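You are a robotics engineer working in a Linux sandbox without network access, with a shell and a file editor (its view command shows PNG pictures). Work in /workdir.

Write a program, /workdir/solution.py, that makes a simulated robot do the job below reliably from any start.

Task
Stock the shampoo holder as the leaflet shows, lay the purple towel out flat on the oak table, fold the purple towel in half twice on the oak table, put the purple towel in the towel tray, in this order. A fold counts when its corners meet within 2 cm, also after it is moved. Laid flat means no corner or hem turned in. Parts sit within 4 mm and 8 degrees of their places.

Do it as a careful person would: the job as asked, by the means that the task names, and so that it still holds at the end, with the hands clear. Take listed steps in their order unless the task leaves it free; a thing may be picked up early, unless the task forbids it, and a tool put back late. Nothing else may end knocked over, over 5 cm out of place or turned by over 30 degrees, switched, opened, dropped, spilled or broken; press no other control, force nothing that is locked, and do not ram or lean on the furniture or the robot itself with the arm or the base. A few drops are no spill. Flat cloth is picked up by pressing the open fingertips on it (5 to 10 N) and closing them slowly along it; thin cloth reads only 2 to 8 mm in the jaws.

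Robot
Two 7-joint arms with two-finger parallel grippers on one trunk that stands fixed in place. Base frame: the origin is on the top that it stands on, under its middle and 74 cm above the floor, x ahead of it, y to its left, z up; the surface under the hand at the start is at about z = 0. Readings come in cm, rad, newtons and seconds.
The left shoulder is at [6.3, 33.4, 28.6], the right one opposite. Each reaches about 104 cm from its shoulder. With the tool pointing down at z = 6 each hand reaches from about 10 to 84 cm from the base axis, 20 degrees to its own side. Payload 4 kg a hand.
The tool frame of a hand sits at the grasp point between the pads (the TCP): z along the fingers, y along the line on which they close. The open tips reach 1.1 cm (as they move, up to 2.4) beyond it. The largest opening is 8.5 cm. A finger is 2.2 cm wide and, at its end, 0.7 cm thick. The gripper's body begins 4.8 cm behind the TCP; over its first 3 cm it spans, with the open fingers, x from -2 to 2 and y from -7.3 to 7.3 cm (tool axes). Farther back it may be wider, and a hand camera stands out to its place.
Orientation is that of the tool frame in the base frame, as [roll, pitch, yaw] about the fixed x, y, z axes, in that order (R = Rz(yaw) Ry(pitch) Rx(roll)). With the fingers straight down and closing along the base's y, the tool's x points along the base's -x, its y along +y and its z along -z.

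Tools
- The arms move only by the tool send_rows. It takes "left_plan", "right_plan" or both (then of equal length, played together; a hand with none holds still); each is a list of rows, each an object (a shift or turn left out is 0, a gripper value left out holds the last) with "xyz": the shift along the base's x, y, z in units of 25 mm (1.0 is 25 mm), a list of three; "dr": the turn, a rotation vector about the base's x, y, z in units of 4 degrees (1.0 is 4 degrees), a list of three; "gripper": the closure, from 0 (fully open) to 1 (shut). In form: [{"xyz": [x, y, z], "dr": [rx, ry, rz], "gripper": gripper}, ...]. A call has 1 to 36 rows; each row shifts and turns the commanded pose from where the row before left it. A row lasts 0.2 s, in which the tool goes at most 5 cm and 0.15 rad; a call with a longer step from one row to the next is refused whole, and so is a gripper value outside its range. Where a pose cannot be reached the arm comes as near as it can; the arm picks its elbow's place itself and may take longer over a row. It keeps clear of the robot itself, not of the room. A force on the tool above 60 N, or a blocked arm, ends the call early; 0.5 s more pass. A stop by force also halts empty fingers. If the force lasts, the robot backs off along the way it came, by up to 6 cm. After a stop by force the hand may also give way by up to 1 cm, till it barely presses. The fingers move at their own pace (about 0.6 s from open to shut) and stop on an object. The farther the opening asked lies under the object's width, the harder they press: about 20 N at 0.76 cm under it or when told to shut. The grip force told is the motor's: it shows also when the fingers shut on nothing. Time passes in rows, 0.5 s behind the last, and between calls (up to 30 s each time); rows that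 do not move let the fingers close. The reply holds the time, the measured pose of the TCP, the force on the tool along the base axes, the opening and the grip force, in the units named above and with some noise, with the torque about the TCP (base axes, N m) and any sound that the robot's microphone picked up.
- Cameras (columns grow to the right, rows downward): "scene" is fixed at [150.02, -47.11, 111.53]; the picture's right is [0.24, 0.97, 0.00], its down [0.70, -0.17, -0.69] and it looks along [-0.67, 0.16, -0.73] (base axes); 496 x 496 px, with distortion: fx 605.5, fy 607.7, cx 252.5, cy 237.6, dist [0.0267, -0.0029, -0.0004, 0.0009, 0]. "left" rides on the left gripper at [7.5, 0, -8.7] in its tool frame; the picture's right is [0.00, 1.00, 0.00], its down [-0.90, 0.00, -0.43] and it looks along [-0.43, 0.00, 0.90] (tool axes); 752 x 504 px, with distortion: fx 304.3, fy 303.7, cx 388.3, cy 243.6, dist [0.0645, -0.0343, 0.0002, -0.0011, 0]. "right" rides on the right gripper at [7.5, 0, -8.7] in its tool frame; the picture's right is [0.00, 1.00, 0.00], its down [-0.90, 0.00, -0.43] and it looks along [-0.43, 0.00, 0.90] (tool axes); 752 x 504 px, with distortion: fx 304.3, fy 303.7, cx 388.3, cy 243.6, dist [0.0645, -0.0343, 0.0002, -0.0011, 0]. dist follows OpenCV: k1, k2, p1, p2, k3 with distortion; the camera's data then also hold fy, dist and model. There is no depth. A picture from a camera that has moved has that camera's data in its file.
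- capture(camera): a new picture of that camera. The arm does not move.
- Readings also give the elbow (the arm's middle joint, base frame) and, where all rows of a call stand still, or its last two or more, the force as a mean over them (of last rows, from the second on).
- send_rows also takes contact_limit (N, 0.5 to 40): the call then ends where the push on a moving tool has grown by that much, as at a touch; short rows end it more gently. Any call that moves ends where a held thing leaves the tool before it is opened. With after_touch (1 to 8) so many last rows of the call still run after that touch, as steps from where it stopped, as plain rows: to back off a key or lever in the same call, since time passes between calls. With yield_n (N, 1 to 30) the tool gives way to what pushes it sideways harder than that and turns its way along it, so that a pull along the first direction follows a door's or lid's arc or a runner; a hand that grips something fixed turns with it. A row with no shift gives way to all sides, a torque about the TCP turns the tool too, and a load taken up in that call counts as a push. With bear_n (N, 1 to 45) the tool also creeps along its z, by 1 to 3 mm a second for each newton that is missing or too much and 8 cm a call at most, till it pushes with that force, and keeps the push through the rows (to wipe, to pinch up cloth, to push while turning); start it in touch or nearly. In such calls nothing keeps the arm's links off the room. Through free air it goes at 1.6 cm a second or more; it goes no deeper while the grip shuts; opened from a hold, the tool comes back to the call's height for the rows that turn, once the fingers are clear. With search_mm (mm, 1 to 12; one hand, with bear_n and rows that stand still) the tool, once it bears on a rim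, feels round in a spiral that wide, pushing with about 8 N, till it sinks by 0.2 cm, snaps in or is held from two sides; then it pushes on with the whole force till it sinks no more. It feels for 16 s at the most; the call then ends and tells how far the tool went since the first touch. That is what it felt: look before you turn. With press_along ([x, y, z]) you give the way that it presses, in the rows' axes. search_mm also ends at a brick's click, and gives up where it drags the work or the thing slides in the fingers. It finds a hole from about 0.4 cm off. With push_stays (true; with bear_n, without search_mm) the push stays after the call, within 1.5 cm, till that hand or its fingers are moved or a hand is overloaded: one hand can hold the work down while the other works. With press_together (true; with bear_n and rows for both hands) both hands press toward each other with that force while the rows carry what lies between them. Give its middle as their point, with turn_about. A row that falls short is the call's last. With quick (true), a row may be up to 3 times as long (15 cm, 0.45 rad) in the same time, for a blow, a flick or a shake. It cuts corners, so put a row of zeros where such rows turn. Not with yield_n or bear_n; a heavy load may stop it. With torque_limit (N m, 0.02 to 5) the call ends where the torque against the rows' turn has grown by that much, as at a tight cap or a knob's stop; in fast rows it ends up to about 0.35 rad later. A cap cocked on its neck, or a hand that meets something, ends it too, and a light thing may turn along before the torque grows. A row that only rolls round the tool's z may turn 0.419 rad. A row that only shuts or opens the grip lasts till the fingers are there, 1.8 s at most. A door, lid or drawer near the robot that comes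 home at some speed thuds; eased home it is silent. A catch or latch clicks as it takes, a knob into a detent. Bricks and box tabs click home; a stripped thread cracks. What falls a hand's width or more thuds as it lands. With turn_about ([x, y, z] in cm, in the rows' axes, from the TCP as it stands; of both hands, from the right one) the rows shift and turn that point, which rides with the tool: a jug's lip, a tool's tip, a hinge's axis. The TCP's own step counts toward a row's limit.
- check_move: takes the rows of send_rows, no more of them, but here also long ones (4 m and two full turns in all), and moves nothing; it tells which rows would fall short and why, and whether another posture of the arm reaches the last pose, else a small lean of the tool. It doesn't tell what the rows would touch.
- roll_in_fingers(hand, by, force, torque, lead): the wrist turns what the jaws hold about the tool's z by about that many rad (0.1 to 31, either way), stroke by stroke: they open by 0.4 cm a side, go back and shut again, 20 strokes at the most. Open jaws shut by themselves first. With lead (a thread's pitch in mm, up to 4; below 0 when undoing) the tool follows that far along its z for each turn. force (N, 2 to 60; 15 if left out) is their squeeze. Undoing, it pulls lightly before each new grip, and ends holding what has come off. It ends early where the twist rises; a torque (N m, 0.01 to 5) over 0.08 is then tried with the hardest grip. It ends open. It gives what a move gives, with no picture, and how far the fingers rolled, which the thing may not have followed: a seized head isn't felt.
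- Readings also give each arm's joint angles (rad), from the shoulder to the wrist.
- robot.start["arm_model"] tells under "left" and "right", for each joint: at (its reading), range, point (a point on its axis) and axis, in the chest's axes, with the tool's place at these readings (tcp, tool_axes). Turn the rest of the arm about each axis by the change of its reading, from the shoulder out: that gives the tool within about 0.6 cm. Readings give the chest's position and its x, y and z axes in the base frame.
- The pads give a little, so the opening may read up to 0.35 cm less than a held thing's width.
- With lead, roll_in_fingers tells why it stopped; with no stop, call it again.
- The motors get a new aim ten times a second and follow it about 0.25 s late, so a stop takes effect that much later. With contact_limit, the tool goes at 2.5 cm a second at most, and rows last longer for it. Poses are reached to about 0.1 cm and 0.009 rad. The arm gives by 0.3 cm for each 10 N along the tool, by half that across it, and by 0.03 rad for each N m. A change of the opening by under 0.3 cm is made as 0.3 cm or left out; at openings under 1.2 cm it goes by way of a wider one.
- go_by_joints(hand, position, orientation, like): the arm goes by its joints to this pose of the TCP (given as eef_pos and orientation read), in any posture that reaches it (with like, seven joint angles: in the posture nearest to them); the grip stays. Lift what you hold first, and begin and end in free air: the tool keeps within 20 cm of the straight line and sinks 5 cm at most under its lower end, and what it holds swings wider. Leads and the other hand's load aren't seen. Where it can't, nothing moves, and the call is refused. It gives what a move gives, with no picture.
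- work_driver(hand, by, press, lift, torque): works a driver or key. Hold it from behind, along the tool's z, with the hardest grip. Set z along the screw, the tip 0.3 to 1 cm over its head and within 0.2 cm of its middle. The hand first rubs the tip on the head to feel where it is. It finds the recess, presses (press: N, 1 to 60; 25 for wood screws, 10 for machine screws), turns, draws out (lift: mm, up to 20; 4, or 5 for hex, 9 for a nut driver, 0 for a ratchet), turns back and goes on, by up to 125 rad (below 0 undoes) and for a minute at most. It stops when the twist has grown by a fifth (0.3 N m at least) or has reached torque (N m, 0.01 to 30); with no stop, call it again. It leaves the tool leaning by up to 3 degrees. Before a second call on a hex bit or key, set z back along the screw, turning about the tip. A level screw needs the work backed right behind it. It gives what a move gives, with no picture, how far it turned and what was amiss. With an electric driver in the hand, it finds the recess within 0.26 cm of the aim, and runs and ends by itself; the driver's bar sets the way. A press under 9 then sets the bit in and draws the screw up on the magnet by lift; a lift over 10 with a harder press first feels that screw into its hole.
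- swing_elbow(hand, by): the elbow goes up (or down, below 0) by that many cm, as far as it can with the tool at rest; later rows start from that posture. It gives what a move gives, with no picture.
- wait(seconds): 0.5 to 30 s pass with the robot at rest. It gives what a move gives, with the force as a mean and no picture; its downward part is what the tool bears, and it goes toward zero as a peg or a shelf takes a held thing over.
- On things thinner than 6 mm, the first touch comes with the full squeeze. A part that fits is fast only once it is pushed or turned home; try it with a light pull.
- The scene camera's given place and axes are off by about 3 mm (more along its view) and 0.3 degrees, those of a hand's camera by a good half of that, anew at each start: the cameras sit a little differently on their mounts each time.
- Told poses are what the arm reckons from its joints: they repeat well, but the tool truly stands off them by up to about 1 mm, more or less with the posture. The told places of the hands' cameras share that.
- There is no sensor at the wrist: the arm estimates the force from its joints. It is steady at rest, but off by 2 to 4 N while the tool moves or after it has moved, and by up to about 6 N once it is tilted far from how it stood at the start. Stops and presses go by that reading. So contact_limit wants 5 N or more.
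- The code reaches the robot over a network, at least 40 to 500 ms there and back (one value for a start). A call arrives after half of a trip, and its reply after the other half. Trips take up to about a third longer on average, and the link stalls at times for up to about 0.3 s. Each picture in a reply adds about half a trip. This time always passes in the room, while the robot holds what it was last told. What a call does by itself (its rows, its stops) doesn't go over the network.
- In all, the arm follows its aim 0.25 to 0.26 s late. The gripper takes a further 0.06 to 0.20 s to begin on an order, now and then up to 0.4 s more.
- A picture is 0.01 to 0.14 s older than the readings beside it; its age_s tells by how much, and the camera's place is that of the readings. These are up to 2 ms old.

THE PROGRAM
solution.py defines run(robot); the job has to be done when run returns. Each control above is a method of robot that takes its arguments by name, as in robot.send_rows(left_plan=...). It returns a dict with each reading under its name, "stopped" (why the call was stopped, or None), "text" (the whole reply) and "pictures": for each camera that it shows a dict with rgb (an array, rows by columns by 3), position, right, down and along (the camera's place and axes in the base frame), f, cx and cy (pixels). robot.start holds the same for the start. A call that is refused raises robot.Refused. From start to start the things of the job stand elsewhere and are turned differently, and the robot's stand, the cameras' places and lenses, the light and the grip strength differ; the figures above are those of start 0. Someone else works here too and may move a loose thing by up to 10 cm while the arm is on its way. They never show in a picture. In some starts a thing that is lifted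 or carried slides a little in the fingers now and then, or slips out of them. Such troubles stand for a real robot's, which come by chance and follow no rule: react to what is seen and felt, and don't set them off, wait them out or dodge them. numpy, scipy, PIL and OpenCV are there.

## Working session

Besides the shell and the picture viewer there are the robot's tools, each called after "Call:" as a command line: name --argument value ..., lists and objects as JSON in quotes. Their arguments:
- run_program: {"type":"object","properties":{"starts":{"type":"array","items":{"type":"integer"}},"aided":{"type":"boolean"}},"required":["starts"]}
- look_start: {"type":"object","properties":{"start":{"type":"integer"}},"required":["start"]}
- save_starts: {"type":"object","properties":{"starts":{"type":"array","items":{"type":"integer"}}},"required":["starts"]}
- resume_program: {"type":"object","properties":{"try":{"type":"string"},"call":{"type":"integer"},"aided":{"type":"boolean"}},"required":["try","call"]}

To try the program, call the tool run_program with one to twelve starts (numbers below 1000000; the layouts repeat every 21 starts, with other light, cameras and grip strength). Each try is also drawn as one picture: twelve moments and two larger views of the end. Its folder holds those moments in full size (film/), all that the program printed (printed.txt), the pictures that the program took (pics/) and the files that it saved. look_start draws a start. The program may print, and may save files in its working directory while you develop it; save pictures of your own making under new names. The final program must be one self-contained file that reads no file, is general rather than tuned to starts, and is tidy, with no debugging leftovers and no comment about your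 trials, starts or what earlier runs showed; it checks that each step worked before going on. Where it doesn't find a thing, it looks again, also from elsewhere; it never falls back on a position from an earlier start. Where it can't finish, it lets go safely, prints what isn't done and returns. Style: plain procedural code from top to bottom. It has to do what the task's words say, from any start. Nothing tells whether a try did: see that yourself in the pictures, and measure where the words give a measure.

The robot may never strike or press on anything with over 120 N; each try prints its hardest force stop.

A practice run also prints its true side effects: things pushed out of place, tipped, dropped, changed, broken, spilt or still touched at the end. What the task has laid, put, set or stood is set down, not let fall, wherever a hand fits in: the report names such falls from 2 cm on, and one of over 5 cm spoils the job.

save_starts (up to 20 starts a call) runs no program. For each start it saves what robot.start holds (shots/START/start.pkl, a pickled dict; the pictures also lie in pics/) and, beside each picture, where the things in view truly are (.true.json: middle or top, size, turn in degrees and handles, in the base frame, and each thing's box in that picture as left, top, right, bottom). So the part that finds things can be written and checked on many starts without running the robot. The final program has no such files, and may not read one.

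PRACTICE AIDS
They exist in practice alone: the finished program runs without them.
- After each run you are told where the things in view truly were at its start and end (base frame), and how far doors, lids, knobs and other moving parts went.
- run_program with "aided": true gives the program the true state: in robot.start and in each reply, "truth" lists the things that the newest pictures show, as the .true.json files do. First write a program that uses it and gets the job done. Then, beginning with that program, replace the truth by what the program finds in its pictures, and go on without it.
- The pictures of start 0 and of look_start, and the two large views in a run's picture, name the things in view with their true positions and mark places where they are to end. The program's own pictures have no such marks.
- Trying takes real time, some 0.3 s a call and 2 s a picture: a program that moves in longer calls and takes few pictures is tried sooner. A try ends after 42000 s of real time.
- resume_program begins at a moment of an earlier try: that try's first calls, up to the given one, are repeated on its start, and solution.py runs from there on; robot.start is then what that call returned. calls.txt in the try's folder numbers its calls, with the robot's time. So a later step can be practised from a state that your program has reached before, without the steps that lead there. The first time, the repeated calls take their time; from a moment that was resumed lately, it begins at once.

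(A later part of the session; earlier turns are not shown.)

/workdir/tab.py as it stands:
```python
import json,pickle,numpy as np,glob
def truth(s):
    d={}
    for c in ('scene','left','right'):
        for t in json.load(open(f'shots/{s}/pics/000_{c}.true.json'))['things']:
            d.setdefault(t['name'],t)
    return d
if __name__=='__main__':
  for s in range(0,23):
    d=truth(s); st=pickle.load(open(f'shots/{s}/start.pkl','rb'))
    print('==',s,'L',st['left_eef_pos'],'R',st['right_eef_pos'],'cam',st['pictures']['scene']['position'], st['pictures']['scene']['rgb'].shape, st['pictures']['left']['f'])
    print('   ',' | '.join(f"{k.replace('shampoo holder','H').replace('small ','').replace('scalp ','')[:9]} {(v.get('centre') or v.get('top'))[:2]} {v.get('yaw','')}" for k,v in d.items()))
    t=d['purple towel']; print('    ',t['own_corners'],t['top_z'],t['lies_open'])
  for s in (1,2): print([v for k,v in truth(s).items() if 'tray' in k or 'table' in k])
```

```bash
cd /workdir && sed -n 300,570p src/d_towel.py; cat src/z_dev.py; cat exp/t1.py; cat exp/h3.py; cat res.py
```

```text
        corners = placed(place, rectangle(TOWEL - (2 * INSET, 4.0)))
        rotations = turned(place[2] * UP) @ jaws
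        edges = []
        for ends in (corners[:2], corners[2:]):
            total, arms = 0.0, []
            for hand, end in zip(hands_for(*ends), ends):
                positions = at_tip(at_height(end, 0.4), rotations)
                costs = tightness(room(hand, (positions, rotations), 5.0) - 1) + 8 * np.tile(tilts, 2) ** 2
                total += costs.min()
                arms.append(spheres(hand, positions[costs.argmin()], rotations[costs.argmin()], 5.0))
            edges.append(total + tightness(arms_apart(*arms) - 6))
        return 2 * tightness(margin - 1.5) + min(edges) + 0.5 * max(edges)

    table = world['table']
    places = [np.r_[placed(table, random.uniform(-0.5, 0.5, 2) * (np.array(TABLE) - TOWEL[1])), random.uniform(0, np.pi)]
              for _ in range(1500)]
    ranked = sorted((cost(place), *place) for place in places)
    for scatter in (4.0, 2.5, 1.5, 1.0):
        places = np.repeat(np.array(ranked[:12])[:, 1:], 10, 0) + random.normal(0, scatter, (120, 3)) * (1, 1, 0.04)
        ranked = sorted(ranked[:12] + [(cost(place), *place) for place in places])
    log('spread', r1(ranked[0], 2))
    world['spread'] = np.array(ranked[0][1:])


def corner_grips(tip, toward, style):
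    """The two ways round in which a hand can take a corner by the edge that runs most nearly toward a point."""
    _, _, point, legs = tip
    along, beside = sorted(legs, key=lambda leg: -leg @ (toward - point))
    inward = normal(along) * np.sign(normal(along) @ beside)
    sharp = max(along @ beside, 0) / max(inward @ beside, 0.5)
    edge = point + along * (INSET + sharp * (style['width'] - style['outside']) / 2)
    return [(edge, inward, bearing(along) + flip, style) for flip in (0, np.pi)]


def plan_lay(first, second, way):
    """Takes two corners and lays the towel down on its place, moving one way across it."""
    centre, pair = world['spread'][:2], np.array([first[2], second[2]])
    across = way * normal(direction(world['spread'][2]))
    ends = placed(world['spread'], [(TOWEL[0] / 2 - INSET, 0), (INSET - TOWEL[0] / 2, 0)])
    hands = hands_for(*pair)
    ends = ends if hands_for(*ends) == hands else ends[::-1]
    span = min(length(pair[0] - pair[1]) - 2 * INSET, TOWEL[0] - 2 * INSET - 3)
    swing = wrap(bearing(ends[0] - ends[1]) - bearing(pair[0] - pair[1]))
    options = {}
    for hand, tip, partner, end, side in zip(hands, (first, second), pair[::-1], ends, (1, -1)):
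        options[hand] = []
        for grip in corner_grips(tip, partner, NIP):
            heading = grip[2] + swing
            heading += wrap(2 * (world['spread'][2] - heading)) / 2
            start, line = centre - 15.5 * across, bearing(pair[0] - pair[1])
            tips = [at_height(held_point(*grip[:2], NIP), 8.0)]
            tips += [at_height(pair.mean(0) + share * (start - pair.mean(0)) + side * span / 2 * direction(line + share * swing), z)
                     for share, z in ((0.15, 24), (0.6, 29), (1.0, 29))]
            tips += [at_height(end + shift * across, z) for shift, z in ((-15.5, 29), (-12.3, 22.3), (-2.3, 12.6), (7.2, 3.6), (10.4, 0.9))]
            headings = grip[2] + (heading - grip[2]) * np.r_[0, 0.15, 0.6, np.ones(6)]
            options[hand].append((grip, tips, headings, 0.0))
    return plan_hands(options)


def lay_by_two(grips, routes):
    """Hangs the towel by two corners, pulls the edge between them taut and lays it down."""
    take_towel(grips, routes)
    carry_towel({hand: poses[1:5] for hand, poses in routes.items()}, 2.5)
    outward = {hand: unit(at_height(routes[hand][5][0] - routes[other(hand)][5][0], 0.0)) for hand in HANDS}
    log('   hang', [r1(force(hand)) for hand in HANDS], tt())
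    free = move({hand: [(routes[hand][5][0] + 0.8 * outward[hand], routes[hand][5][1])] for hand in HANDS}, 0.3, contact_limit=6)
    log('   taut', free, r1(length(pose('left')[0] - pose('right')[0])), [r1(force(hand)) for hand in HANDS], tt())
    lack = {hand: ((routes[hand][5][0] - pose(hand)[0]) @ outward[hand] + 0.4) * outward[hand] for hand in HANDS}
    carry_towel({hand: [(position - lack[hand], rotation) for position, rotation in routes[hand][5:]] for hand in HANDS})
    state['lays'].append(np.array([pose(hand)[0][:2] for hand in HANDS]))
    release_towel(HANDS, 5.5)
    note_towel(world['spread'], TOWEL)


def plan_drag(tip, outline, hand, way):
    """Lifts the towel by one tip till it hangs free, and trails it out along its place."""
    along, middle = way * direction(world['spread'][2]), outline.mean(0)
    tips = [at_height(tip[2], 9.0), at_height((tip[2] + middle) / 2, 28.0), at_height(middle, 49.0)]
    tips += [at_height(world['spread'][:2] + shift * along, z) for shift, z in ((-21, 49), (-14, 37), (11, 10), (22, 1.1))]
    options = []
    for grip in [grip for leg in tip[3] for grip in corner_grips(tip, tip[2] + leg, NIP)]:
        heading = grip[2] + bearing(along) - bearing(-tip[3][0] - tip[3][1])
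        options.append((grip, tips, [grip[2]] * 3 + [heading] * 4, 0.0))
    return plan_hands({hand: options})


def lay_by_one(grips, routes):
    take_towel(grips, routes)
    carry_towel({hand: poses[1:] for hand, poses in routes.items()}, 2.5)
    release_towel(list(grips), 5.5)
    note_towel(world['spread'], TOWEL)
    state['lays'] = []


def pair_worth(first, second, outline):
    """How much it promises to hang the towel by two tips: most for the ends of a long edge, then for any far apart."""
    gap, steps = length(first[2] - second[2]), abs(first[1] - second[1])
    straight = min(steps, len(outline) - steps) * STEP < 1.08 * gap
    if gap < TOWEL[1] + 4:
        return 0.0
    corners = first[0] * second[0] * (0.3 if gap > TOWEL[0] + 1.5 else 1.3 if straight and gap > TOWEL[0] - 8 else 1.0)
    return corners + 0.15 * gap / TOWEL[0]


def open_further(outline, doubt):
    """One step toward a flat towel: by a long edge if one shows, else by the best tip. Doubt adds chance."""
    tips = find_tips(outline)
    log('tips', [(r1(tip[0], 2), r1(tip[2])) for tip in tips])
    share = area(outline) / TOWEL.prod()
    pairs = []
    for pair in itertools.combinations(tips, 2) if share > (0.4 if len(state['lays']) < 3 else 0.8) else ():
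        again = share < 0.8 and any(all(length(held - tip[2]).min() < 7 for tip in pair) for held in state['lays'])
        pairs.append((pair_worth(*pair, outline) * random.lognormal(0, doubt) * (0.4 if again else 1.0), pair))
    pairs = sorted((pair for pair in pairs if pair[0] > 0.1), key=lambda pair: -pair[0])[:4]
    plan = cheapest((cost - 25 * worth, grips, routes) for worth, pair in pairs
                    for cost, grips, routes in (plan_lay(*pair, way) for way in (1, -1)))
    log('pairs', [(r1(worth, 2), r1(pair[0][2]), r1(pair[1][2])) for worth, pair in pairs], r1(plan[0]))
    if plan[1] and random.random() > doubt / 2:
        return lay_by_two(*plan[1:])
    tips = sorted(((tip[0] * random.lognormal(0, doubt), tip) for tip in tips), key=lambda tip: -tip[0])
    for some in (tips[:2], tips[2:]):
        plan = cheapest((cost - 40 * worth, grips, routes) for worth, tip in some for hand in HANDS
                        for cost, grips, routes in (plan_drag(tip, outline, hand, way) for way in (1, -1)))
        log('drag', r1(plan[0]))
        if plan[1]:
            return lay_by_one(*plan[1:])
    raise Trouble('no part of the towel is within reach')


# ---------------------------------------------------------------- folding it and putting it away

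def fold_options(edge, inward, goal, style, apex, rise):
    """The two ways round in which a hand can take an edge and bring it over to a point in an arc."""
    start, angles = held_point(edge, inward, style), np.linspace(0, np.pi, 9)[1:]
    shares = (1 - np.cos(angles)) / 4 + angles / (2 * np.pi)
    tips = start + shares[:, None] * (at_height(goal, rise) - start) + apex * np.sin(angles)[:, None] * UP
    return [((edge, inward, heading, style), tips, [heading] * len(tips), 0.0)
            for heading in bearing(inward) + np.array([1, -1]) * np.pi / 2]


def plan_first_fold(corners):
    """Brings one long edge over onto the other, with a hand at each end."""
    plans = []
    for first, second, third, fourth in (corners, np.roll(corners, 2, 0)):
        along, onto = unit(second - first), unit(third - fourth)
        ends = ((first + INSET * along, fourth + INSET * onto), (second - INSET * along, third - INSET * onto))
        near, far = 0.25 * first + 0.75 * fourth, 0.25 * second + 0.75 * third
        after, way = min((min(plan_second_fold(*middles)[0], 100), way) for middles, way in (((near, far), 1), ((far, near), -1)))
        offset = V['shear'] * way * onto - V['short1'] * normal(onto)
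        cost, grips, routes = plan_hands({hand: fold_options(edge, normal(along), goal + offset, NIP, 9.0, 1.15)
                                          for hand, (edge, goal) in zip(hands_for(first, second), ends)})
        plans.append((cost + 0.5 * after, grips, routes, way * onto))
    return cheapest(plans)


def plan_second_fold(edge, goal):
    """Brings the middle of one end over onto that of the other, such that the result can be carried to the tray."""
    inward = unit(goal - edge)
    cost, grips, routes = cheapest(plan_hands({hand: fold_options(edge, inward, goal - V['short2'] * inward, WIDE_NIP, 15.0, 2.1)})
                                   for hand in HANDS)
    return cost + min(plan_carry(goal, -inward)[0], 200), grips, routes


def plan_carry(edge, inward):
    """Takes the folded towel by its open end, and lays it along the tray."""
    start, plans, tray = held_point(edge, inward, CLAMP), [], V.get('goal', world['tray'])
    for hand in HANDS:
        options = []
        for along in (direction(tray[2] + np.pi / 2), direction(tray[2] - np.pi / 2)):
            tips = [at_height(start[:2] + shift * inward, z) for shift, z in ((2, 5.5), (9, 16.5), (14, 22.5))]
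            tips += [at_height(tray[:2] + (shift + 7.5 - CLAMP['width']) * along, z - V.get('lower', 0)) for shift, z in V['lay']]
            for flip in (np.pi / 2, -np.pi / 2):
                heading = bearing(inward) + flip
                options.append(((edge, inward, heading, CLAMP), tips, [heading] * 3 + [bearing(-along) + flip] * 4, 0.0))
        plans.append(plan_hands({hand: options}))
    return cheapest(plans)


def perform(plan, width):
    grips, routes = plan[1:3]
    log('plan', r1(plan[0]), [(h, r1(np.arcsin(r[-1][1][2, :2]), 2)) for h, r in (routes or {}).items()])
    if grips is None:
        raise Trouble('the towel cannot be reached where it lies')
    take_towel(grips, routes)
    carry_towel({hand: poses[1:3] for hand, poses in routes.items()})
    for hand, (edge, inward, _, _) in grips.items():
        strip = edge + np.array([(across * inward + along * normal(inward)) for across in (0.7, 1.2, 1.7) for along in (-1, 0, 1)])
        purple, seen = sample(look(hand), 'purple', at_height(strip, 0.4))
        log('   left behind', r1((purple * seen).mean(), 2), r1(seen.mean(), 2), opening(hand), tt())
        if (purple * seen).mean() > 0.5:
            carry_towel({hand: [poses[1], (poses[0][0] + 0.8 * UP, poses[0][1])] for hand, poses in routes.items()})
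            release_towel(list(grips), width)
            raise Trouble('a layer was left behind')
    carry_towel({hand: poses[3:] for hand, poses in routes.items()})
    release_towel(list(grips), width)


def folded_size(outline):
    """The length along two lines near the sides, and the width along two lines near the ends."""
    place, size = box_of(outline)
    sizes = []
    for way, offset in ((direction(place[2]), size[1] / 2 - 2.5), (normal(direction(place[2])), size[0] / 2 - 2.5)):
        origins = [place[:2] + side * offset * normal(way) for side in (1, -1)]
        sizes.append([length(rim_point(outline, origin, way) - rim_point(outline, origin, -way)) for origin in origins])
    return np.array(sizes)


def stage_of(outline, before):
    """-1 for a rumpled towel, 0 for a flat one, then the number of its folds, and 3 once it is in the tray."""
    sizes = folded_size(outline)
    log('sizes', r1(sizes, 2), r1(area(outline) / box_of(outline)[1].prod(), 3), 'tray', r1(within(world['tray'], TRAY, outline).min(), 2))
    if before >= 1 and (abs(sizes - ((21.75,), (13.0,))) < 2.5).all():
        return 3 if before >= 2 and within(world['tray'], TRAY, outline).min() > 0 else 2
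    if before >= 0 and (abs(sizes - ((43.5,), (13.0,))) < 2.5).all():
        return 1
    return -1 if flat_corners(outline) is None else 0


def locate_tray():
    hand = min(HANDS, key=lambda hand: abs(length(world['tray'][:2] - SHOULDER[hand][:2]) - 45))
    park(other(hand))
    view = look_down(hand, world['tray'], 43, headings=world['tray'][2] + np.array([0, 0.2, -0.2, 3.14, 3.34, 2.94]), tilts=(-0.17, -0.3, 0.0))
    place, quality = fit_place([view], 'thing', world['tray'], at_height(rectangle(TRAY), 2.2), 3.0, 0.6)
    log('tray', r1(world['tray'], 2), r1(place, 2), r1(quality, 2), tr('towel tray'))
    if quality > 0.5:
        note('tray', place)


def put_towel_away():
    """Lays the towel flat, folds it twice and puts it in the tray, going by what each look shows."""
    choose_spread()
    stage, rounds, state['lays'] = -1, 0, []
    for _ in range(V["rounds"]):
        try:
            outline = observe_towel(0.4 + 0.5 * min(max(stage + 1, 0), 2) + 0.5 * (stage > 1))
            stage = stage_of(outline, stage)
            log('STAGE', stage)
            if stage == 3:
                return
            if stage >= 0:
                state['lays'] = [world['towel'][None, :2]] * 3
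            if stage == 2:
                locate_tray()
                way = direction(world['towel'][2]) * np.sign(direction(world['towel'][2]) @ state['fold way'])
                perform(plan_carry(rim_point(outline, world['towel'][:2], way), -way), 6.5)
                note_towel(world['tray'] + (0, 0, np.pi / 2), TOWEL / 2)
            elif stage == 1:
                plans = []
                for way in (direction(world['towel'][2]), -direction(world['towel'][2])):
                    cost, grips, routes = plan_second_fold(*[rim_point(outline, world['towel'][:2], end) for end in (-way, way)])
                    plans.append((cost - 15 * way @ state['fold way'], grips, routes, way))
                plan = cheapest(plans)
                log('way', r1(plan[3], 2), r1(plan[3] @ state['fold way']))
                perform(plan, 6.5)
                state['fold way'] = plan[3]
                note_towel(world['towel'] + np.r_[TOWEL[0] / 4 * plan[3], 0], TOWEL / 2)
            elif stage == 0:
                plan = plan_first_fold(flat_corners(outline))
                perform(plan, 5.5)
                state['fold way'] = plan[3]
            else:
                open_further(outline, min(0.12 * max(rounds - 2, 0), 0.7))
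                rounds += 1
        except Trouble as trouble:
            log('TROUBLE', trouble)
            set_towel_down()
    raise Trouble('the towel would not go as planned')


# ---- development hooks
import builtins, pickle, time, traceback
_log = open('log.txt', 'a')
import collections
TRUTH = collections.defaultdict(lambda: collections.defaultdict(lambda: None))
def log(*a):
    builtins.print(f"[{state.get('reading', {}).get('clock', 0):.0f}]", *a, file=_log); _log.flush()
def r1(v, n=1): return np.round(np.array(v, float), n).tolist()
_call = call
def call(control, **arguments):
    r = _call(control, **arguments)
    state['calls'] = state.get('calls', 0) + 1
    for t in r.get('truth') or []: TRUTH[t['name']] = t
    if control != 'check_move':
        for l in r['text'].split('\n'):
            k = l.split(':')[0]
            if not (k in ('clock', 'chest position', 'chest axes', 'taken', 'stops so far', 'hardest press of base, trunk or arm so far') or k.split('_', 1)[-1] in ('eef_pos', 'orientation', 'force', 'torque', 'width', 'finger_force', 'joint angles', 'elbow', 'mean force') or 'joints allow' in k or control == 'capture'):
                log('   >', state['calls'], l[:200])
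    return r
TN = {'shampoo bottle': 'small shampoo bottle', 'rinse bottle': 'small rinse bottle', 'tonic bottle': 'scalp tonic bottle', 'mask tub': 'small mask tub', 'scalp brush': 'scalp brush'}
def tr(name):
    t = TRUTH.get(TN.get(name, name), {})
    return [t.get('centre')] + [(k, v) for k, v in t.items() if k not in ('name', 'centre', 'box', 'size', 'yaw')]
def true_seat(name):
    t = TRUTH.get('shampoo holder')
    return state.get('aided') and r1(placed(np.array([*t['centre'][:2], np.radians(t['yaw'])]), PARTS[name]['seat']), 2)
_digest = digest
def digest(camera, picture):
    v = _digest(camera, picture)
    state['shots'] = n = state.get('shots', 0) + 1
    keep = {k: picture[k] for k in picture if k != 'rgb'}
    pickle.dump(dict(keep, name=camera, png=cv2.imencode('.png', np.asarray(picture['rgb']))[1], truth={k: dict(v) for k, v in TRUTH.items()}, world=dict(world), blocks=dict(blocks), frames=dict(frames), stocked=set(stocked),
                     state={k: x for k, x in state.items() if k not in ('robot', 'reading')},
                     reading={k: x for k, x in state['reading'].items() if k not in ('pictures', 'truth')}), open(f'shot{n:03d}.pkl', 'wb'))
    log('   shot', n, camera, 'call', state.get('calls'))
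    return v
def rel(hand, name):
    if not state.get('aided'): return None
    call('check_move', left_plan=[{}])
    P, R = pose(hand)
    return r1((np.array(TRUTH[TN[name]]['centre']) - P) @ R, 2), tr(name)
import collections
def tt():
    if not state.get('aided'): return None
    call('check_move', left_plan=[{}])
    t = TRUTH['purple towel']; C = np.array(t['own_corners'])
    s = f"T {t['own_corners']} open {t['lies_open']} top {t['top_z']}"
    if t['lies_open'] < 0.56: s += ' gaps ' + ' '.join(f"{i}{j}:{length((C[i] - C[j])[:2]):.1f}" for i, j in ((0, 1), (3, 2), (0, 3), (1, 2), (0, 2), (1, 3)))
    return s
V = dict(shear=0.6, short1=3.0, short2=5.3, rounds=13, lay=((-12.5, 22.5), (-11, 16), (0, 7.7), (5, 2.4)))
def run(robot):
    state.update(robot=robot, reading=robot.start, setbacks=0, aided=bool(robot.start.get('truth')))
    for t in robot.start.get('truth') or []: TRUTH[t['name']] = t
    try:
        for h in HANDS: straighten(h, overhead(h, *SURVEY[0]))
        survey()
        stock_holder()
        log('STOCKED')
        put_towel_away()
        for h in HANDS: park(h)
        log('DONE', tt())
    except Exception: log(traceback.format_exc())
def corners_now():
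    tt(); return np.array(TRUTH['purple towel']['own_corners'])
def offsets(C, lay, way):
    D = C[lay, :2] - C[lay[0], :2]
    side = normal(way) * np.sign(normal(way) @ (C.mean(0)[:2] - world['towel'][:2]))
    return r1(D[1:] @ way, 2), r1(D[1:] @ side, 2), r1(length(D[:, None] - D).max(), 2)
def run(robot):
    state.update(robot=robot, reading=robot.start, setbacks=0, aided=bool(robot.start.get('truth')))
    for t in robot.start.get('truth') or []: TRUTH[t['name']] = t
    pick = np.random.default_rng(int(abs(robot.start['pictures']['scene']['position'][0]) * 1e4))
    try:
        for h in HANDS: straighten(h, overhead(h, *SURVEY[0]))
        survey(); choose_spread(); state['lays'] = []; rounds = 0
        while state['reading']['clock'] < 800:
            try:
                outline = observe_towel(); corners = flat_corners(outline)
                if corners is None:
                    open_further(outline, min(0.12 * max(rounds - 2, 0), 0.7)); rounds += 1
                    continue
                rounds = 0; C0 = corners_now(); V.pop('goal', 0); V['lower'] = 0
                plan = plan_first_fold(corners); perform(plan, 5.5); way = plan[3]
                outline = observe_towel(0.9); C1 = corners_now(); stage_of(outline, 0)
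                top = [i for i in range(4) if length(C1[i] - C0[i]) > 10]
                axis = direction(world['towel'][2]); axis *= np.sign(axis @ way)
                V['short2'] = pick.uniform(4.9, 6.0)
                perform(plan_second_fold(*[rim_point(outline, world['towel'][:2], end) for end in (-axis, axis)]), 6.5); w = state['laid']
                note_towel(world['towel'] + np.r_[TOWEL[0] / 4 * axis, 0], TOWEL / 2)
                outline = observe_towel(1.4); C = corners_now(); stage_of(outline, 1)
                moved = [i for i in range(4) if length(C[i] - C1[i]) > 15]
                if len(moved) != 2 or len(top) != 2 or len(set(moved) & set(top)) != 1: log('ODD'); continue
                lay = [[i for i in range(4) if (i in moved) == a and (i in top) == b][0] for a, b in ((0, 0), (0, 1), (1, 1), (1, 0))]
                before = offsets(C, lay, axis)
                log('FOLD', r1(V['short2'], 2), w, before)
                while before[2] < 3.2 and state['reading']['clock'] < 850:
                    axis = direction(world['towel'][2]); axis *= np.sign(axis @ (C.mean(0)[:2] - world['towel'][:2]))
                    CLAMP.update(width=pick.uniform(6.3, 8.5), outside=pick.uniform(0.5, 1.0), step=pick.uniform(0.8, 1.9), roll=pick.choice([0.3, 0.45]), depth=pick.uniform(-0.45, -0.05), ending=pick.choice([-0.6, -0.2]))
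                    off = pick.choice([0.0, 2.5]); side = normal(axis) * np.sign(normal(axis) @ (C.mean(0)[:2] - world['towel'][:2]))
                    V['goal'] = np.r_[world['spread'][:2], bearing(axis) + np.pi / 2]; V['lower'] = 0.5; V['probe'] = 1
                    plan = plan_carry(rim_point(outline, world['towel'][:2] + off * side, axis), -axis)
                    try: perform(plan, 6.5)
                    finally: V['probe'] = 0
                    note_towel(V['goal'] - (0, 0, np.pi / 2), TOWEL / 2)
                    outline = observe_towel(1.4); C = corners_now(); stage_of(outline, 1)
                    axis = direction(world['towel'][2]); axis *= np.sign(axis @ (C.mean(0)[:2] - world['towel'][:2]))
                    after = offsets(C, lay, axis)
                    log('CARRY', r1([CLAMP[k] for k in ('width', 'outside', 'step', 'roll', 'depth', 'ending')] + [off], 2), state['laid'], before, after, C[:, 2].max())
                    before = after
            except Trouble as t:
                log('TROUBLE', t); set_towel_down()
    except Exception: log(traceback.format_exc())
# res.py RUN TIME main.py : builds solution.py with the program state of the last shot before TIME; prints the call to resume at
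import sys,re,glob,pickle,base64,os
run,t=sys.argv[1],float(sys.argv[2]); d=glob.glob(f'runs/{run}*')[0]
for l in open(d+'/log.txt'):
    m=re.match(r'\[(\d+)\]\s+shot (\d+) \w+ call (\d+)',l)
    if m and int(m[1])<=t: n,c=int(m[2]),int(m[3])
s=pickle.load(open(f'{d}/shot{n:03d}.pkl','rb'))
blob=base64.b64encode(pickle.dumps({k:s[k] for k in ('state','world','blocks','frames','stocked')})).decode()
open('/tmp/res_head.py','w').write(f'''
def restore(robot):
    import base64
    s = pickle.loads(base64.b64decode({blob!r}))
    state.update(s['state']); world.update(s['world']); blocks.update(s['blocks']); frames.update(s['frames']); stocked.update(s['stocked'])
    state.update(robot=robot, reading=robot.start, aided=True)
    call('wait', seconds=0.5)
''')
os.system('./build.sh /tmp/res_head.py '+' '.join(sys.argv[3:]))
calls=open(d+'/calls.txt').read().split('\n')
print('own count',c,'shot',n); print('\n'.join(l[:100] for l in calls if re.match(r'\s*(\d+)',l) and abs(float(re.search(r'([\d.]+) s',l)[1])-t)<2))
```

```bash
cd /workdir && ls runs | sed 's/_start.*//' | uniq -c | tail -12; ls exp; for d in runs/027_*; do echo $d; grep -h -E "CARRY|FOLD" $d/log.txt | cut -c1-260; done; for d in runs/030* runs/031* runs/032*; do echo $d; grep -v -E "shot|>" $d/log.txt | cut -c1-200; done; which gcc cc g++ clang; python3 -c "import mujoco" 
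```

```text
     10 021
      4 022
      6 023
      4 024
      1 025
     12 026
     12 027
     12 028
     12 029
      1 030
      1 031
      1 032
base.py
e1.py
e10.py
e11.py
e2.py
e3.py
e4.py
e5.py
e6.py
e7.py
e8.py
e9.py
h1.py
h2.py
h3.py
k0.py
k1.py
k2.py
k3.py
p1.py
s1.py
s2.py
s3.py
t1.py
runs/027_start106
runs/027_start107
runs/027_start111
runs/027_start113
runs/027_start114
runs/027_start115
runs/027_start116
runs/027_start117
runs/027_start118
runs/027_start120
runs/027_start122
runs/027_start124
runs/030_start13
[294] towel [37.31, 29.32, 1.46] [22.31, 13.51] area 0.252 1 T [[42.2, 17.4, 0.8], [42.8, 17.8, 0.3], [42.4, 18.8, 2.1], [42.3, 17.4, 1.5]] open 0.27 top 3.4 gaps 01:0.7 32:1.4 03:0.1 12:1.1 02:1.4 13
start        along [0.5, 0.5, -0.9] side [-0.6, -0.5, -0.5] z [0.3, 0.8, 1.5, 2.1] max 1.4 top 3.4 w [8.51, 5.52]
press        along [0.5, 0.5, -0.9] side [-0.6, -0.5, -0.5] z [0.3, 0.9, 1.5, 2.1] max 1.4 top 3.4 w [7.59, 8.51]
gap5.5       along [0.4, 0.5, -1.1] side [-0.8, -0.6, -0.4] z [0.3, 0.9, 1.4, 2.8] max 1.6 top 5.0 w [5.36, 8.51]
gap3.5       along [0.5, 0.6, -1.9] side [-1.0, -0.9, 0.1] z [0.3, 0.9, 1.5, 5.0] max 2.7 top 6.0 w [3.4, 8.51]
gap0         along [0.2, -0.3, -5.4] side [-0.7, -0.0, 1.3] z [0.3, 0.8, 3.5, 6.3] max 5.9 top 6.3 w [1.84, 8.51]
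[319] lean [-0.06, -0.56, -0.83] [-0.11, -0.99]
lift         along [-0.8, -2.5, -7.4] side [1.9, 3.1, 4.3] z [2.5, 6.2, 8.7, 9.1] max 8.6 top 10.2 w [1.56, 8.51]
down         along [-2.7, -5.0, -7.7] side [2.2, 3.3, 3.0] z [12.3, 18.8, 21.0, 20.6] max 8.3 top 21.0 w [1.13, 8.51]
laid         along [-2.2, -2.1, -3.9] side [1.4, 0.3, -0.4] z [0.3, 4.0, 8.4, 9.1] max 3.9 top 9.1 w [1.08, 8.51]
open1        along [-2.5, -2.9, -4.7] side [1.2, 0.7, -0.4] z [0.5, 5.0, 8.5, 9.4] max 4.7 top 9.4 w [2.6, 8.51]
open2        along [-3.7, -4.8, -7.8] side [1.1, -0.1, -1.8] z [0.4, 6.2, 8.8, 8.8] max 8.1 top 8.8 w [6.49, 8.51]
away1        along [-3.6, -5.8, -9.5] side [1.7, -0.8, -2.6] z [0.3, 6.8, 9.1, 8.0] max 9.8 top 9.1 w [6.49, 8.51]
away2        along [-3.8, -6.1, -9.8] side [1.6, -0.8, -2.6] z [0.3, 6.8, 9.0, 7.6] max 10.1 top 9.0 w [6.49, 8.51]
runs/031_start13
[294] towel [37.36, 29.33, 1.46] [22.3, 13.45] area 0.252 1 T [[42.2, 17.4, 0.8], [42.8, 17.8, 0.3], [42.4, 18.8, 2.1], [42.3, 17.4, 1.5]] open 0.27 top 3.4 gaps 01:0.7 32:1.4 03:0.1 12:1.1 02:1.4 13:
start        along [0.5, 0.5, -0.9] side [-0.6, -0.5, -0.5] z [0.3, 0.8, 1.5, 2.1] max 1.4 top 3.4 w [8.51, 5.52]
[294] 1.2 [[38.0, 34.7], [38.4, 38.0], [39.1, 41.2], [40.0, 44.0], [41.2, 46.6], [42.9, 48.7], [45.1, 50.3], [47.9, 51.2], [51.1, 51.2], [54.3, 50.3], [57.4, 48.9], [60.2, 47.3], [63.1, 45.8], [68.1, 
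[299]    elbow [-3.4, 9.2, 1.6] [-1.7, 5.0, 0.5] 1.4
[299] pinch left [38.6, 40.0] [-0.11, -0.99] tilt -0.0 shift -0.15 1.0
[306]    shut True -0.25 1.84 [-0.8, 1.7, 7.3]
shut         along [0.5, 0.6, -0.9] side [-0.6, -0.4, -0.4] z [0.3, 0.8, 1.5, 2.1] max 1.4 top 5.0 w [1.84, 5.52]
p2           along [0.5, 0.6, -0.9] side [-0.6, -0.4, -0.4] z [0.3, 0.8, 1.5, 2.1] max 1.4 top 6.7 w [1.73, 5.52]
p7           along [0.5, 0.6, -0.9] side [-0.6, -0.5, -0.5] z [0.3, 0.8, 1.5, 2.1] max 1.5 top 6.4 w [1.4, 5.52]
p11          along [-0.1, -0.0, -0.9] side [-0.8, -0.7, 0.3] z [0.3, 0.8, 1.5, 2.1] max 1.4 top 8.5 w [1.31, 5.52]
p14          along [-0.4, -0.2, -0.1] side [-0.6, -0.7, 1.0] z [0.3, 0.8, 1.3, 2.5] max 1.7 top 8.5 w [1.24, 5.52]
p17          along [-0.2, 0.1, 0.0] side [1.9, 1.8, 3.3] z [0.7, 1.3, 1.9, 2.4] max 3.3 top 6.1 w [1.24, 5.52]
[322]    laid [1.24] T [[58.3, 38.3, 1.3], [56.4, 38.3, 0.7], [59.7, 37.9, 2.4], [58.2, 38.0, 1.9]] open 0.25 top 6.1 gaps 01:1.9 32:1.5 03:0.3 12:3.3 02:1.5 13:1.8
free         along [-0.2, 0.1, 0.0] side [1.9, 1.7, 3.3] z [0.7, 1.3, 1.9, 2.4] max 3.3 top 4.5 w [6.55, 5.52]
[331] towel [66.94, 45.64, 0.11] [22.52, 14.29] area 0.268 1 T [[58.3, 38.3, 1.3], [56.4, 38.3, 0.7], [59.7, 37.9, 2.4], [58.1, 38.0, 1.9]] open 0.27 top 4.5 gaps 01:1.9 32:1.6 03:0.4 12:3.3 02:1.5 13
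end          along [-1.9, -1.7, -3.2] side [0.2, 0.5, 0.8] z [0.7, 1.3, 1.9, 2.4] max 3.3 top 4.5 w [8.51, 5.52]
runs/032_start13
[294] towel [37.36, 29.33, 1.46] [22.3, 13.45] area 0.252 1 T [[42.2, 17.4, 0.8], [42.8, 17.8, 0.3], [42.4, 18.8, 2.1], [42.3, 17.4, 1.5]] open 0.27 top 3.4 gaps 01:0.7 32:1.4 03:0.1 12:1.1 02:1.4 13:
start        along [0.5, 0.5, -0.9] side [-0.6, -0.5, -0.5] z [0.3, 0.8, 1.5, 2.1] max 1.4 top 3.4 w [8.51, 5.52]
[294] [-0.09, -0.78, -0.62] [-0.11, -0.99] 2.0 1.1
[300]    elbow [15.2, -16.4, 12.1] [2.3, -2.4, 0.3] 2.7
[303] [-0.8, 1.5, 5.0]
before       along [0.5, 0.5, -0.9] side [-0.6, -0.5, -0.5] z [0.3, 0.8, 1.5, 2.1] max 1.4 top 3.4 w [4.53, 5.52]
[306] [-0.8, 2.5, 1.9]
under        along [0.5, 0.5, -0.9] side [-0.6, -0.6, -0.6] z [0.3, 0.8, 1.5, 2.1] max 1.4 top 3.2 w [4.53, 5.52]
[310] [-0.6, -0.2, 6.4]
shut         along [0.5, 0.6, -1.2] side [-0.6, -0.4, -0.4] z [0.3, 0.9, 1.6, 2.0] max 1.7 top 3.6 w [0.69, 5.52]
p2           along [0.4, 0.3, -1.5] side [-0.6, -0.5, -0.4] z [0.3, 0.9, 1.6, 2.0] max 1.8 top 5.3 w [0.6, 5.52]
p7           along [0.5, 0.3, -1.6] side [-0.7, -0.5, -0.4] z [0.3, 0.9, 1.6, 2.0] max 2.1 top 4.9 w [0.53, 5.52]
p11          along [0.5, 0.3, -1.5] side [-0.7, -0.6, -0.4] z [0.3, 0.9, 1.6, 2.0] max 2.0 top 7.1 w [0.48, 5.52]
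p14          along [0.5, 0.3, -2.1] side [-0.6, -0.6, 0.3] z [0.3, 0.9, 1.5, 1.9] max 2.8 top 7.1 w [0.48, 5.52]
p17          along [-0.3, -0.3, -3.5] side [-0.3, -0.3, 1.1] z [0.7, 1.3, 1.9, 2.4] max 3.7 top 4.6 w [0.44, 5.52]
[323]    laid [0.44] T [[55.7, 41.1, 1.3], [55.4, 40.8, 0.7], [58.9, 39.7, 2.4], [55.7, 41.1, 1.9]] open 0.26 top 4.6 gaps 01:0.4 32:3.5 03:0.0 12:3.7 02:3.5 13:0.4
free         along [-0.3, -0.3, -3.5] side [-0.3, -0.4, 1.2] z [0.7, 1.3, 1.9, 2.4] max 3.7 top 4.5 w [4.99, 5.52]
[329]    elbow [1.1, -10.6, 4.0] [0.5, -3.1, 0.3] 2.5
[335] towel [67.28, 46.58, 3.12] [23.27, 14.06] area 0.27 1 T [[55.7, 41.1, 1.3], [55.4, 40.8, 0.7], [58.9, 39.6, 2.4], [55.7, 41.2, 1.9]] open 0.28 top 4.5 gaps 01:0.4 32:3.6 03:0.1 12:3.7 02:3.5 13:
end          along [-0.3, -0.3, -3.5] side [-0.3, -0.4, 1.1] z [0.7, 1.3, 1.9, 2.4] max 3.7 top 4.5 w [8.51, 5.52]which: no gcc in (/usr/local/sbin:/usr/local/bin:/usr/sbin:/usr/bin:/sbin:/bin)
which: no cc in (/usr/local/sbin:/usr/local/bin:/usr/sbin:/usr/bin:/sbin:/bin)
which: no g++ in (/usr/local/sbin:/usr/local/bin:/usr/sbin:/usr/bin:/sbin:/bin)
which: no clang in (/usr/local/sbin:/usr/local/bin:/usr/sbin:/usr/bin:/sbin:/bin)
```

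```bash
cd /workdir && cat exp/k2.py; cat maps.py | head -40; cat mont.py
```

```text
ST = dict(CLAMP, width=6.5, outside=0.8, step=1.3, roll=0.3, depth=-0.25, least=0.3)
def run(robot):
    try:
        outline = begin(robot); axis, side = state['axis'], state['side']; h = 'left'; inward = axis
        edge = rim_point(outline, world['towel'][:2], -axis)
        L = 12.0; start = held_point(edge, inward, ST)[:2]; p0 = start + L * inward; tray = world['tray']
        along = direction(tray[2] + np.pi / 2); along *= np.sign(along @ (tray[:2] - p0))
        p1 = tray[:2] - 17 * along; s = np.linspace(0, 1, 13)[1:, None]
        c = [p0, p0 - 14 * inward, p1 - 12 * along, p1]
        piv = (1 - s) ** 3 * c[0] + 3 * s * (1 - s) ** 2 * c[1] + 3 * s * s * (1 - s) * c[2] + s ** 3 * c[3]
        tan = unit((1 - s) ** 2 * (c[1] - c[0]) + 2 * s * (1 - s) * (c[2] - c[1]) + s * s * (c[3] - c[2]))
        pts = np.vstack([start, piv + L * tan, tray[:2] + np.array([0, 4, 6.2])[:, None] * along]); ang = np.unwrap(np.r_[bearing(-inward), bearing(tan), [bearing(along)] * 3])
        zs = np.r_[3.0, 3.0 + 2.2 * np.clip((within(tray, TRAY, pts[1:-3]) + 10) / 6, 0, 1), 4.5, 3.5, 2.4]
        plan = plan_hands({h: [((edge, inward, bearing(-inward) + f, dict(ST, ending=-0.2)), at_height(pts, zs), ang + f, 0.0) for f in (np.pi / 2, -np.pi / 2)]})
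        log(r1(plan[0]), r1(pts), r1(zs)); R = plan[2][h]
        take_towel(*plan[1:]); snap('shut', [h])
        for a, b in ((1, 2), (2, 7), (7, 11), (11, 14), (14, 17)):
            carry_towel({h: R[a:b]}, 1.5); snap(f'p{b}', [h, 'scene'])
        release_towel([h], 6.5); snap('free', [h])
        note_towel(world['tray'] + (0, 0, np.pi / 2), TOWEL / 2); observe_towel(1.9); C, state['axis'], state['side'] = geometry(); snap('end', [h])
    except Exception: log(traceback.format_exc())
import numpy as np,cv2
from tab import truth
from mont import mont
def layout(s):
    d=truth(s)
    if s+21<40:
        for k,v in truth(s+21).items(): d.setdefault(k,v)
    return d
def box(c,yaw,a,b):
    t=np.radians(yaw); e=np.array([np.cos(t),np.sin(t)]); f=np.array([-e[1],e[0]])
    return np.array([np.array(c[:2])+i*a/2*e+j*b/2*f for i,j in((1,1),(1,-1),(-1,-1),(-1,1))])
if __name__=='__main__':
  ims=[]
  for s in range(21):
    d=layout(s); im=np.full((340,290,3),255,np.uint8)
    P=lambda p:np.round(np.stack([(np.array(p)[...,0]+42)*2,(82-np.array(p)[...,1])*2-0],-1)).astype(np.int32)
    for k,v in d.items():
        c=v.get('centre') or v.get('top')
        if k=='oak table': cv2.polylines(im,[P(box(c,v['yaw'],119,73.5))],1,(0,120,200))
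        elif 'tray' in k: cv2.polylines(im,[P(box(c,v['yaw'],20,29))],1,(90,90,90))
        elif 'leaflet' in k: cv2.polylines(im,[P(box(c,v['yaw'],42,19.3))],1,(200,0,0))
        elif 'holder' in k: cv2.fillPoly(im,[P(box(c,v['yaw'],17.6,14))],(0,0,0))
        elif 'towel' in k:
            cv2.polylines(im,[P(v['own_corners'])],1,(200,0,200)); cv2.circle(im,tuple(P(c).tolist()),20,(200,0,200))
        else: cv2.circle(im,tuple(P(c).tolist()),5,(0,150,0),-1)
    for p in((6,33),(6,-33),(0,0)): cv2.circle(im,tuple(P(p).tolist()),10,(0,0,255),-1)
    for p in((6,33),(6,-33)): cv2.circle(im,tuple(P(p).tolist()),140,(180,180,255),1)
    cv2.putText(im,str(s),(5,20),0,0.7,(0,0,0),2); ims.append(im)
  mont(ims,'v/m.png',7)
import sys,cv2,numpy as np
def mont(ims,out,cols=2,w=None):
    ims=[cv2.imread(i) if isinstance(i,str) else i for i in ims]
    if w: ims=[cv2.resize(m,(w,int(m.shape[0]*w/m.shape[1])),interpolation=cv2.INTER_AREA if w<m.shape[1] else cv2.INTER_CUBIC) for m in ims]
    H=max(m.shape[0] for m in ims); W=max(m.shape[1] for m in ims)
    rows=(len(ims)+cols-1)//cols; o=np.zeros((rows*H,cols*W,3),np.uint8)
    for k,m in enumerate(ims): o[k//cols*H:k//cols*H+m.shape[0],k%cols*W:k%cols*W+m.shape[1]]=m
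    cv2.imwrite(out,o)
if __name__=='__main__':
    cols=int(sys.argv[1]); w=int(sys.argv[2]); ims=[]
    for f in sys.argv[3:]:
        m=cv2.imread(f); cv2.putText(m,f.split('/')[-1][:-4],(5,20),0,0.6,(0,255,255),2); ims.append(m)
    mont(ims,'/workdir/v/m.png',cols,w or None)
```

```bash
cd /workdir && grep -h -v -E "shot|>|elbow|pinch|towel \[|tips|pairs|sizes" runs/027_start106/log.txt | cut -c1-250 | tail -30; cat exp/h1.py; python3 maps.py
```

```text
[807] way [0.03, -1.0] 1.0
[807] plan -9.5 [('left', [-0.0, -0.6])]
[820]    shut True -0.3 0.57 [-0.7, 4.3, 1.7]
[823]    left behind 0.0 1.0 0.57 T [[44.2, 16.9, 0.9], [44.4, 16.5, 0.3], [41.1, 50.9, 12.6], [42.7, 50.2, 13.4]] open 0.42 top 13.4 gaps 01:0.4 32:1.7 03:33.3 12:34.6 02:34.1 13:33.7
[829]    laid [0.57] T [[44.2, 16.9, 0.9], [44.4, 16.5, 0.3], [41.8, 20.5, 5.1], [43.2, 20.0, 5.8]] open 0.27 top 5.8 gaps 01:0.4 32:1.5 03:3.3 12:4.8 02:4.3 13:3.7
[834] STAGE 2
[838] tray [68.2, 45.67, 1.56] [68.2, 45.5, 1.57] 1.0 [[68.0, 45.5, 1.1], ('tilt', 0), ('foot_top_z', [0.0, 2.2])]
[838] plan 3.3 [('left', [-0.18, 0.4])]
[850]    shut True -0.35 1.37 [0.3, 6.0, 11.3]
[854]    left behind 0.0 1.0 1.18 T [[43.9, 17.9, 0.8], [44.1, 17.6, 0.3], [44.2, 19.2, 2.0], [43.9, 17.0, 1.5]] open 0.12 top 18.2 gaps 01:0.4 32:2.2 03:0.9 12:1.6 02:1.3 13:0.6
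[866]    laid [1.06] T [[79.8, 49.8, 1.0], [82.8, 47.2, 2.9], [77.4, 51.0, 2.7], [80.7, 47.4, 2.4]] open 0.26 top 6.4 gaps 01:4.0 32:4.9 03:2.6 12:6.6 02:2.7 13:2.1
[872] STAGE 2
[874] tray [68.2, 45.5, 1.57] [67.68, 45.54, 1.56] 0.99 [[68.0, 45.5, 1.1], ('tilt', 0), ('foot_top_z', [0.0, 2.2])]
[874] plan 4.0 [('left', [-0.18, 0.4])]
[886]    shut True -0.35 1.41 [-5.5, 1.1, 9.5]
[889]    left behind 0.0 1.0 1.37 T [[79.6, 50.0, 1.0], [82.6, 47.2, 3.1], [78.9, 51.8, 4.7], [80.9, 47.5, 2.1]] open 0.13 top 18.9 gaps 01:4.1 32:4.7 03:2.8 12:5.9 02:1.9 13:1.7
[895]    laid [1.33] T [[77.1, 49.9, 1.3], [80.7, 44.7, 0.7], [73.7, 51.9, 0.9], [77.9, 47.8, 3.1]] open 0.26 top 6.6 gaps 01:6.3 32:5.9 03:2.2 12:10.0 02:3.9 13:4.2
[900] STAGE -1
[900] drag -48.1
[913]    shut True -0.1 0.72 [-2.3, 3.0, 12.4]
[929]    laid [0.49] T [[34.6, 42.9, 0.3], [26.1, 47.8, 0.3], [34.1, 53.9, 0.3], [30.4, 45.7, 0.3]] open 0.29 top 4.9 gaps 01:9.8 32:9.0 03:5.0 12:10.1 02:11.0 13:4.8
[937] STAGE -1
[937] drag -46.7
[949]    shut True -0.1 0.65 [-0.9, 2.0, 2.6]
[963]    laid [0.57] T [[32.3, 16.7, 1.1], [26.5, 35.0, 0.3], [28.5, 58.0, 0.6], [35.1, 39.3, 0.5]] open 0.36 top 4.7 gaps 01:19.2 32:19.8 03:22.8 12:23.1 02:41.5 13:9.6
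[973] STAGE -1
[973] drag -18.4
[986]    shut True -0.1 0.61 [-0.7, 3.1, 4.1]
[999]    laid [0.49] T [[37.0, 16.3, 0.3], [30.7, 35.5, 0.3], [28.9, 57.7, 0.2], [36.0, 42.8, 0.3]] open 0.51 top 3.9 gaps 01:20.2 32:16.5 03:26.5 12:22.3 02:42.2 13:9.0
[1003] FAILED the towel would not go as planned
def run(robot):
    state.update(robot=robot, reading=robot.start, setbacks=0, aided=bool(robot.start.get('truth')))
    for t in robot.start.get('truth') or []: TRUTH[t['name']] = t
    pick = np.random.default_rng(int(abs(robot.start['pictures']['scene']['position'][0]) * 1e4))
    try:
        for h in HANDS: straighten(h, overhead(h, *SURVEY[0]))
        survey()
        for cycle in range(3):
            if state['reading']['clock'] > 750: break
            WIDE_NIP.update([dict(depth=-0.3, rolls=(0.12, 0.22)), dict(depth=-0.5, rolls=(0.12, 0.22)), dict(depth=-0.4, rolls=(0.22, 0.35))][pick.integers(3)])
            FOLD_NIP['ending'] = [0.0, -0.4][pick.integers(2)]
            log('CYCLE', WIDE_NIP['depth'], FOLD_NIP['ending'])
            V['rounds'] = 11
            try: put_towel_away(); log('DONE', tt())
            except Trouble as t: log('FAILED', t)
    except Exception: log(traceback.format_exc())
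```

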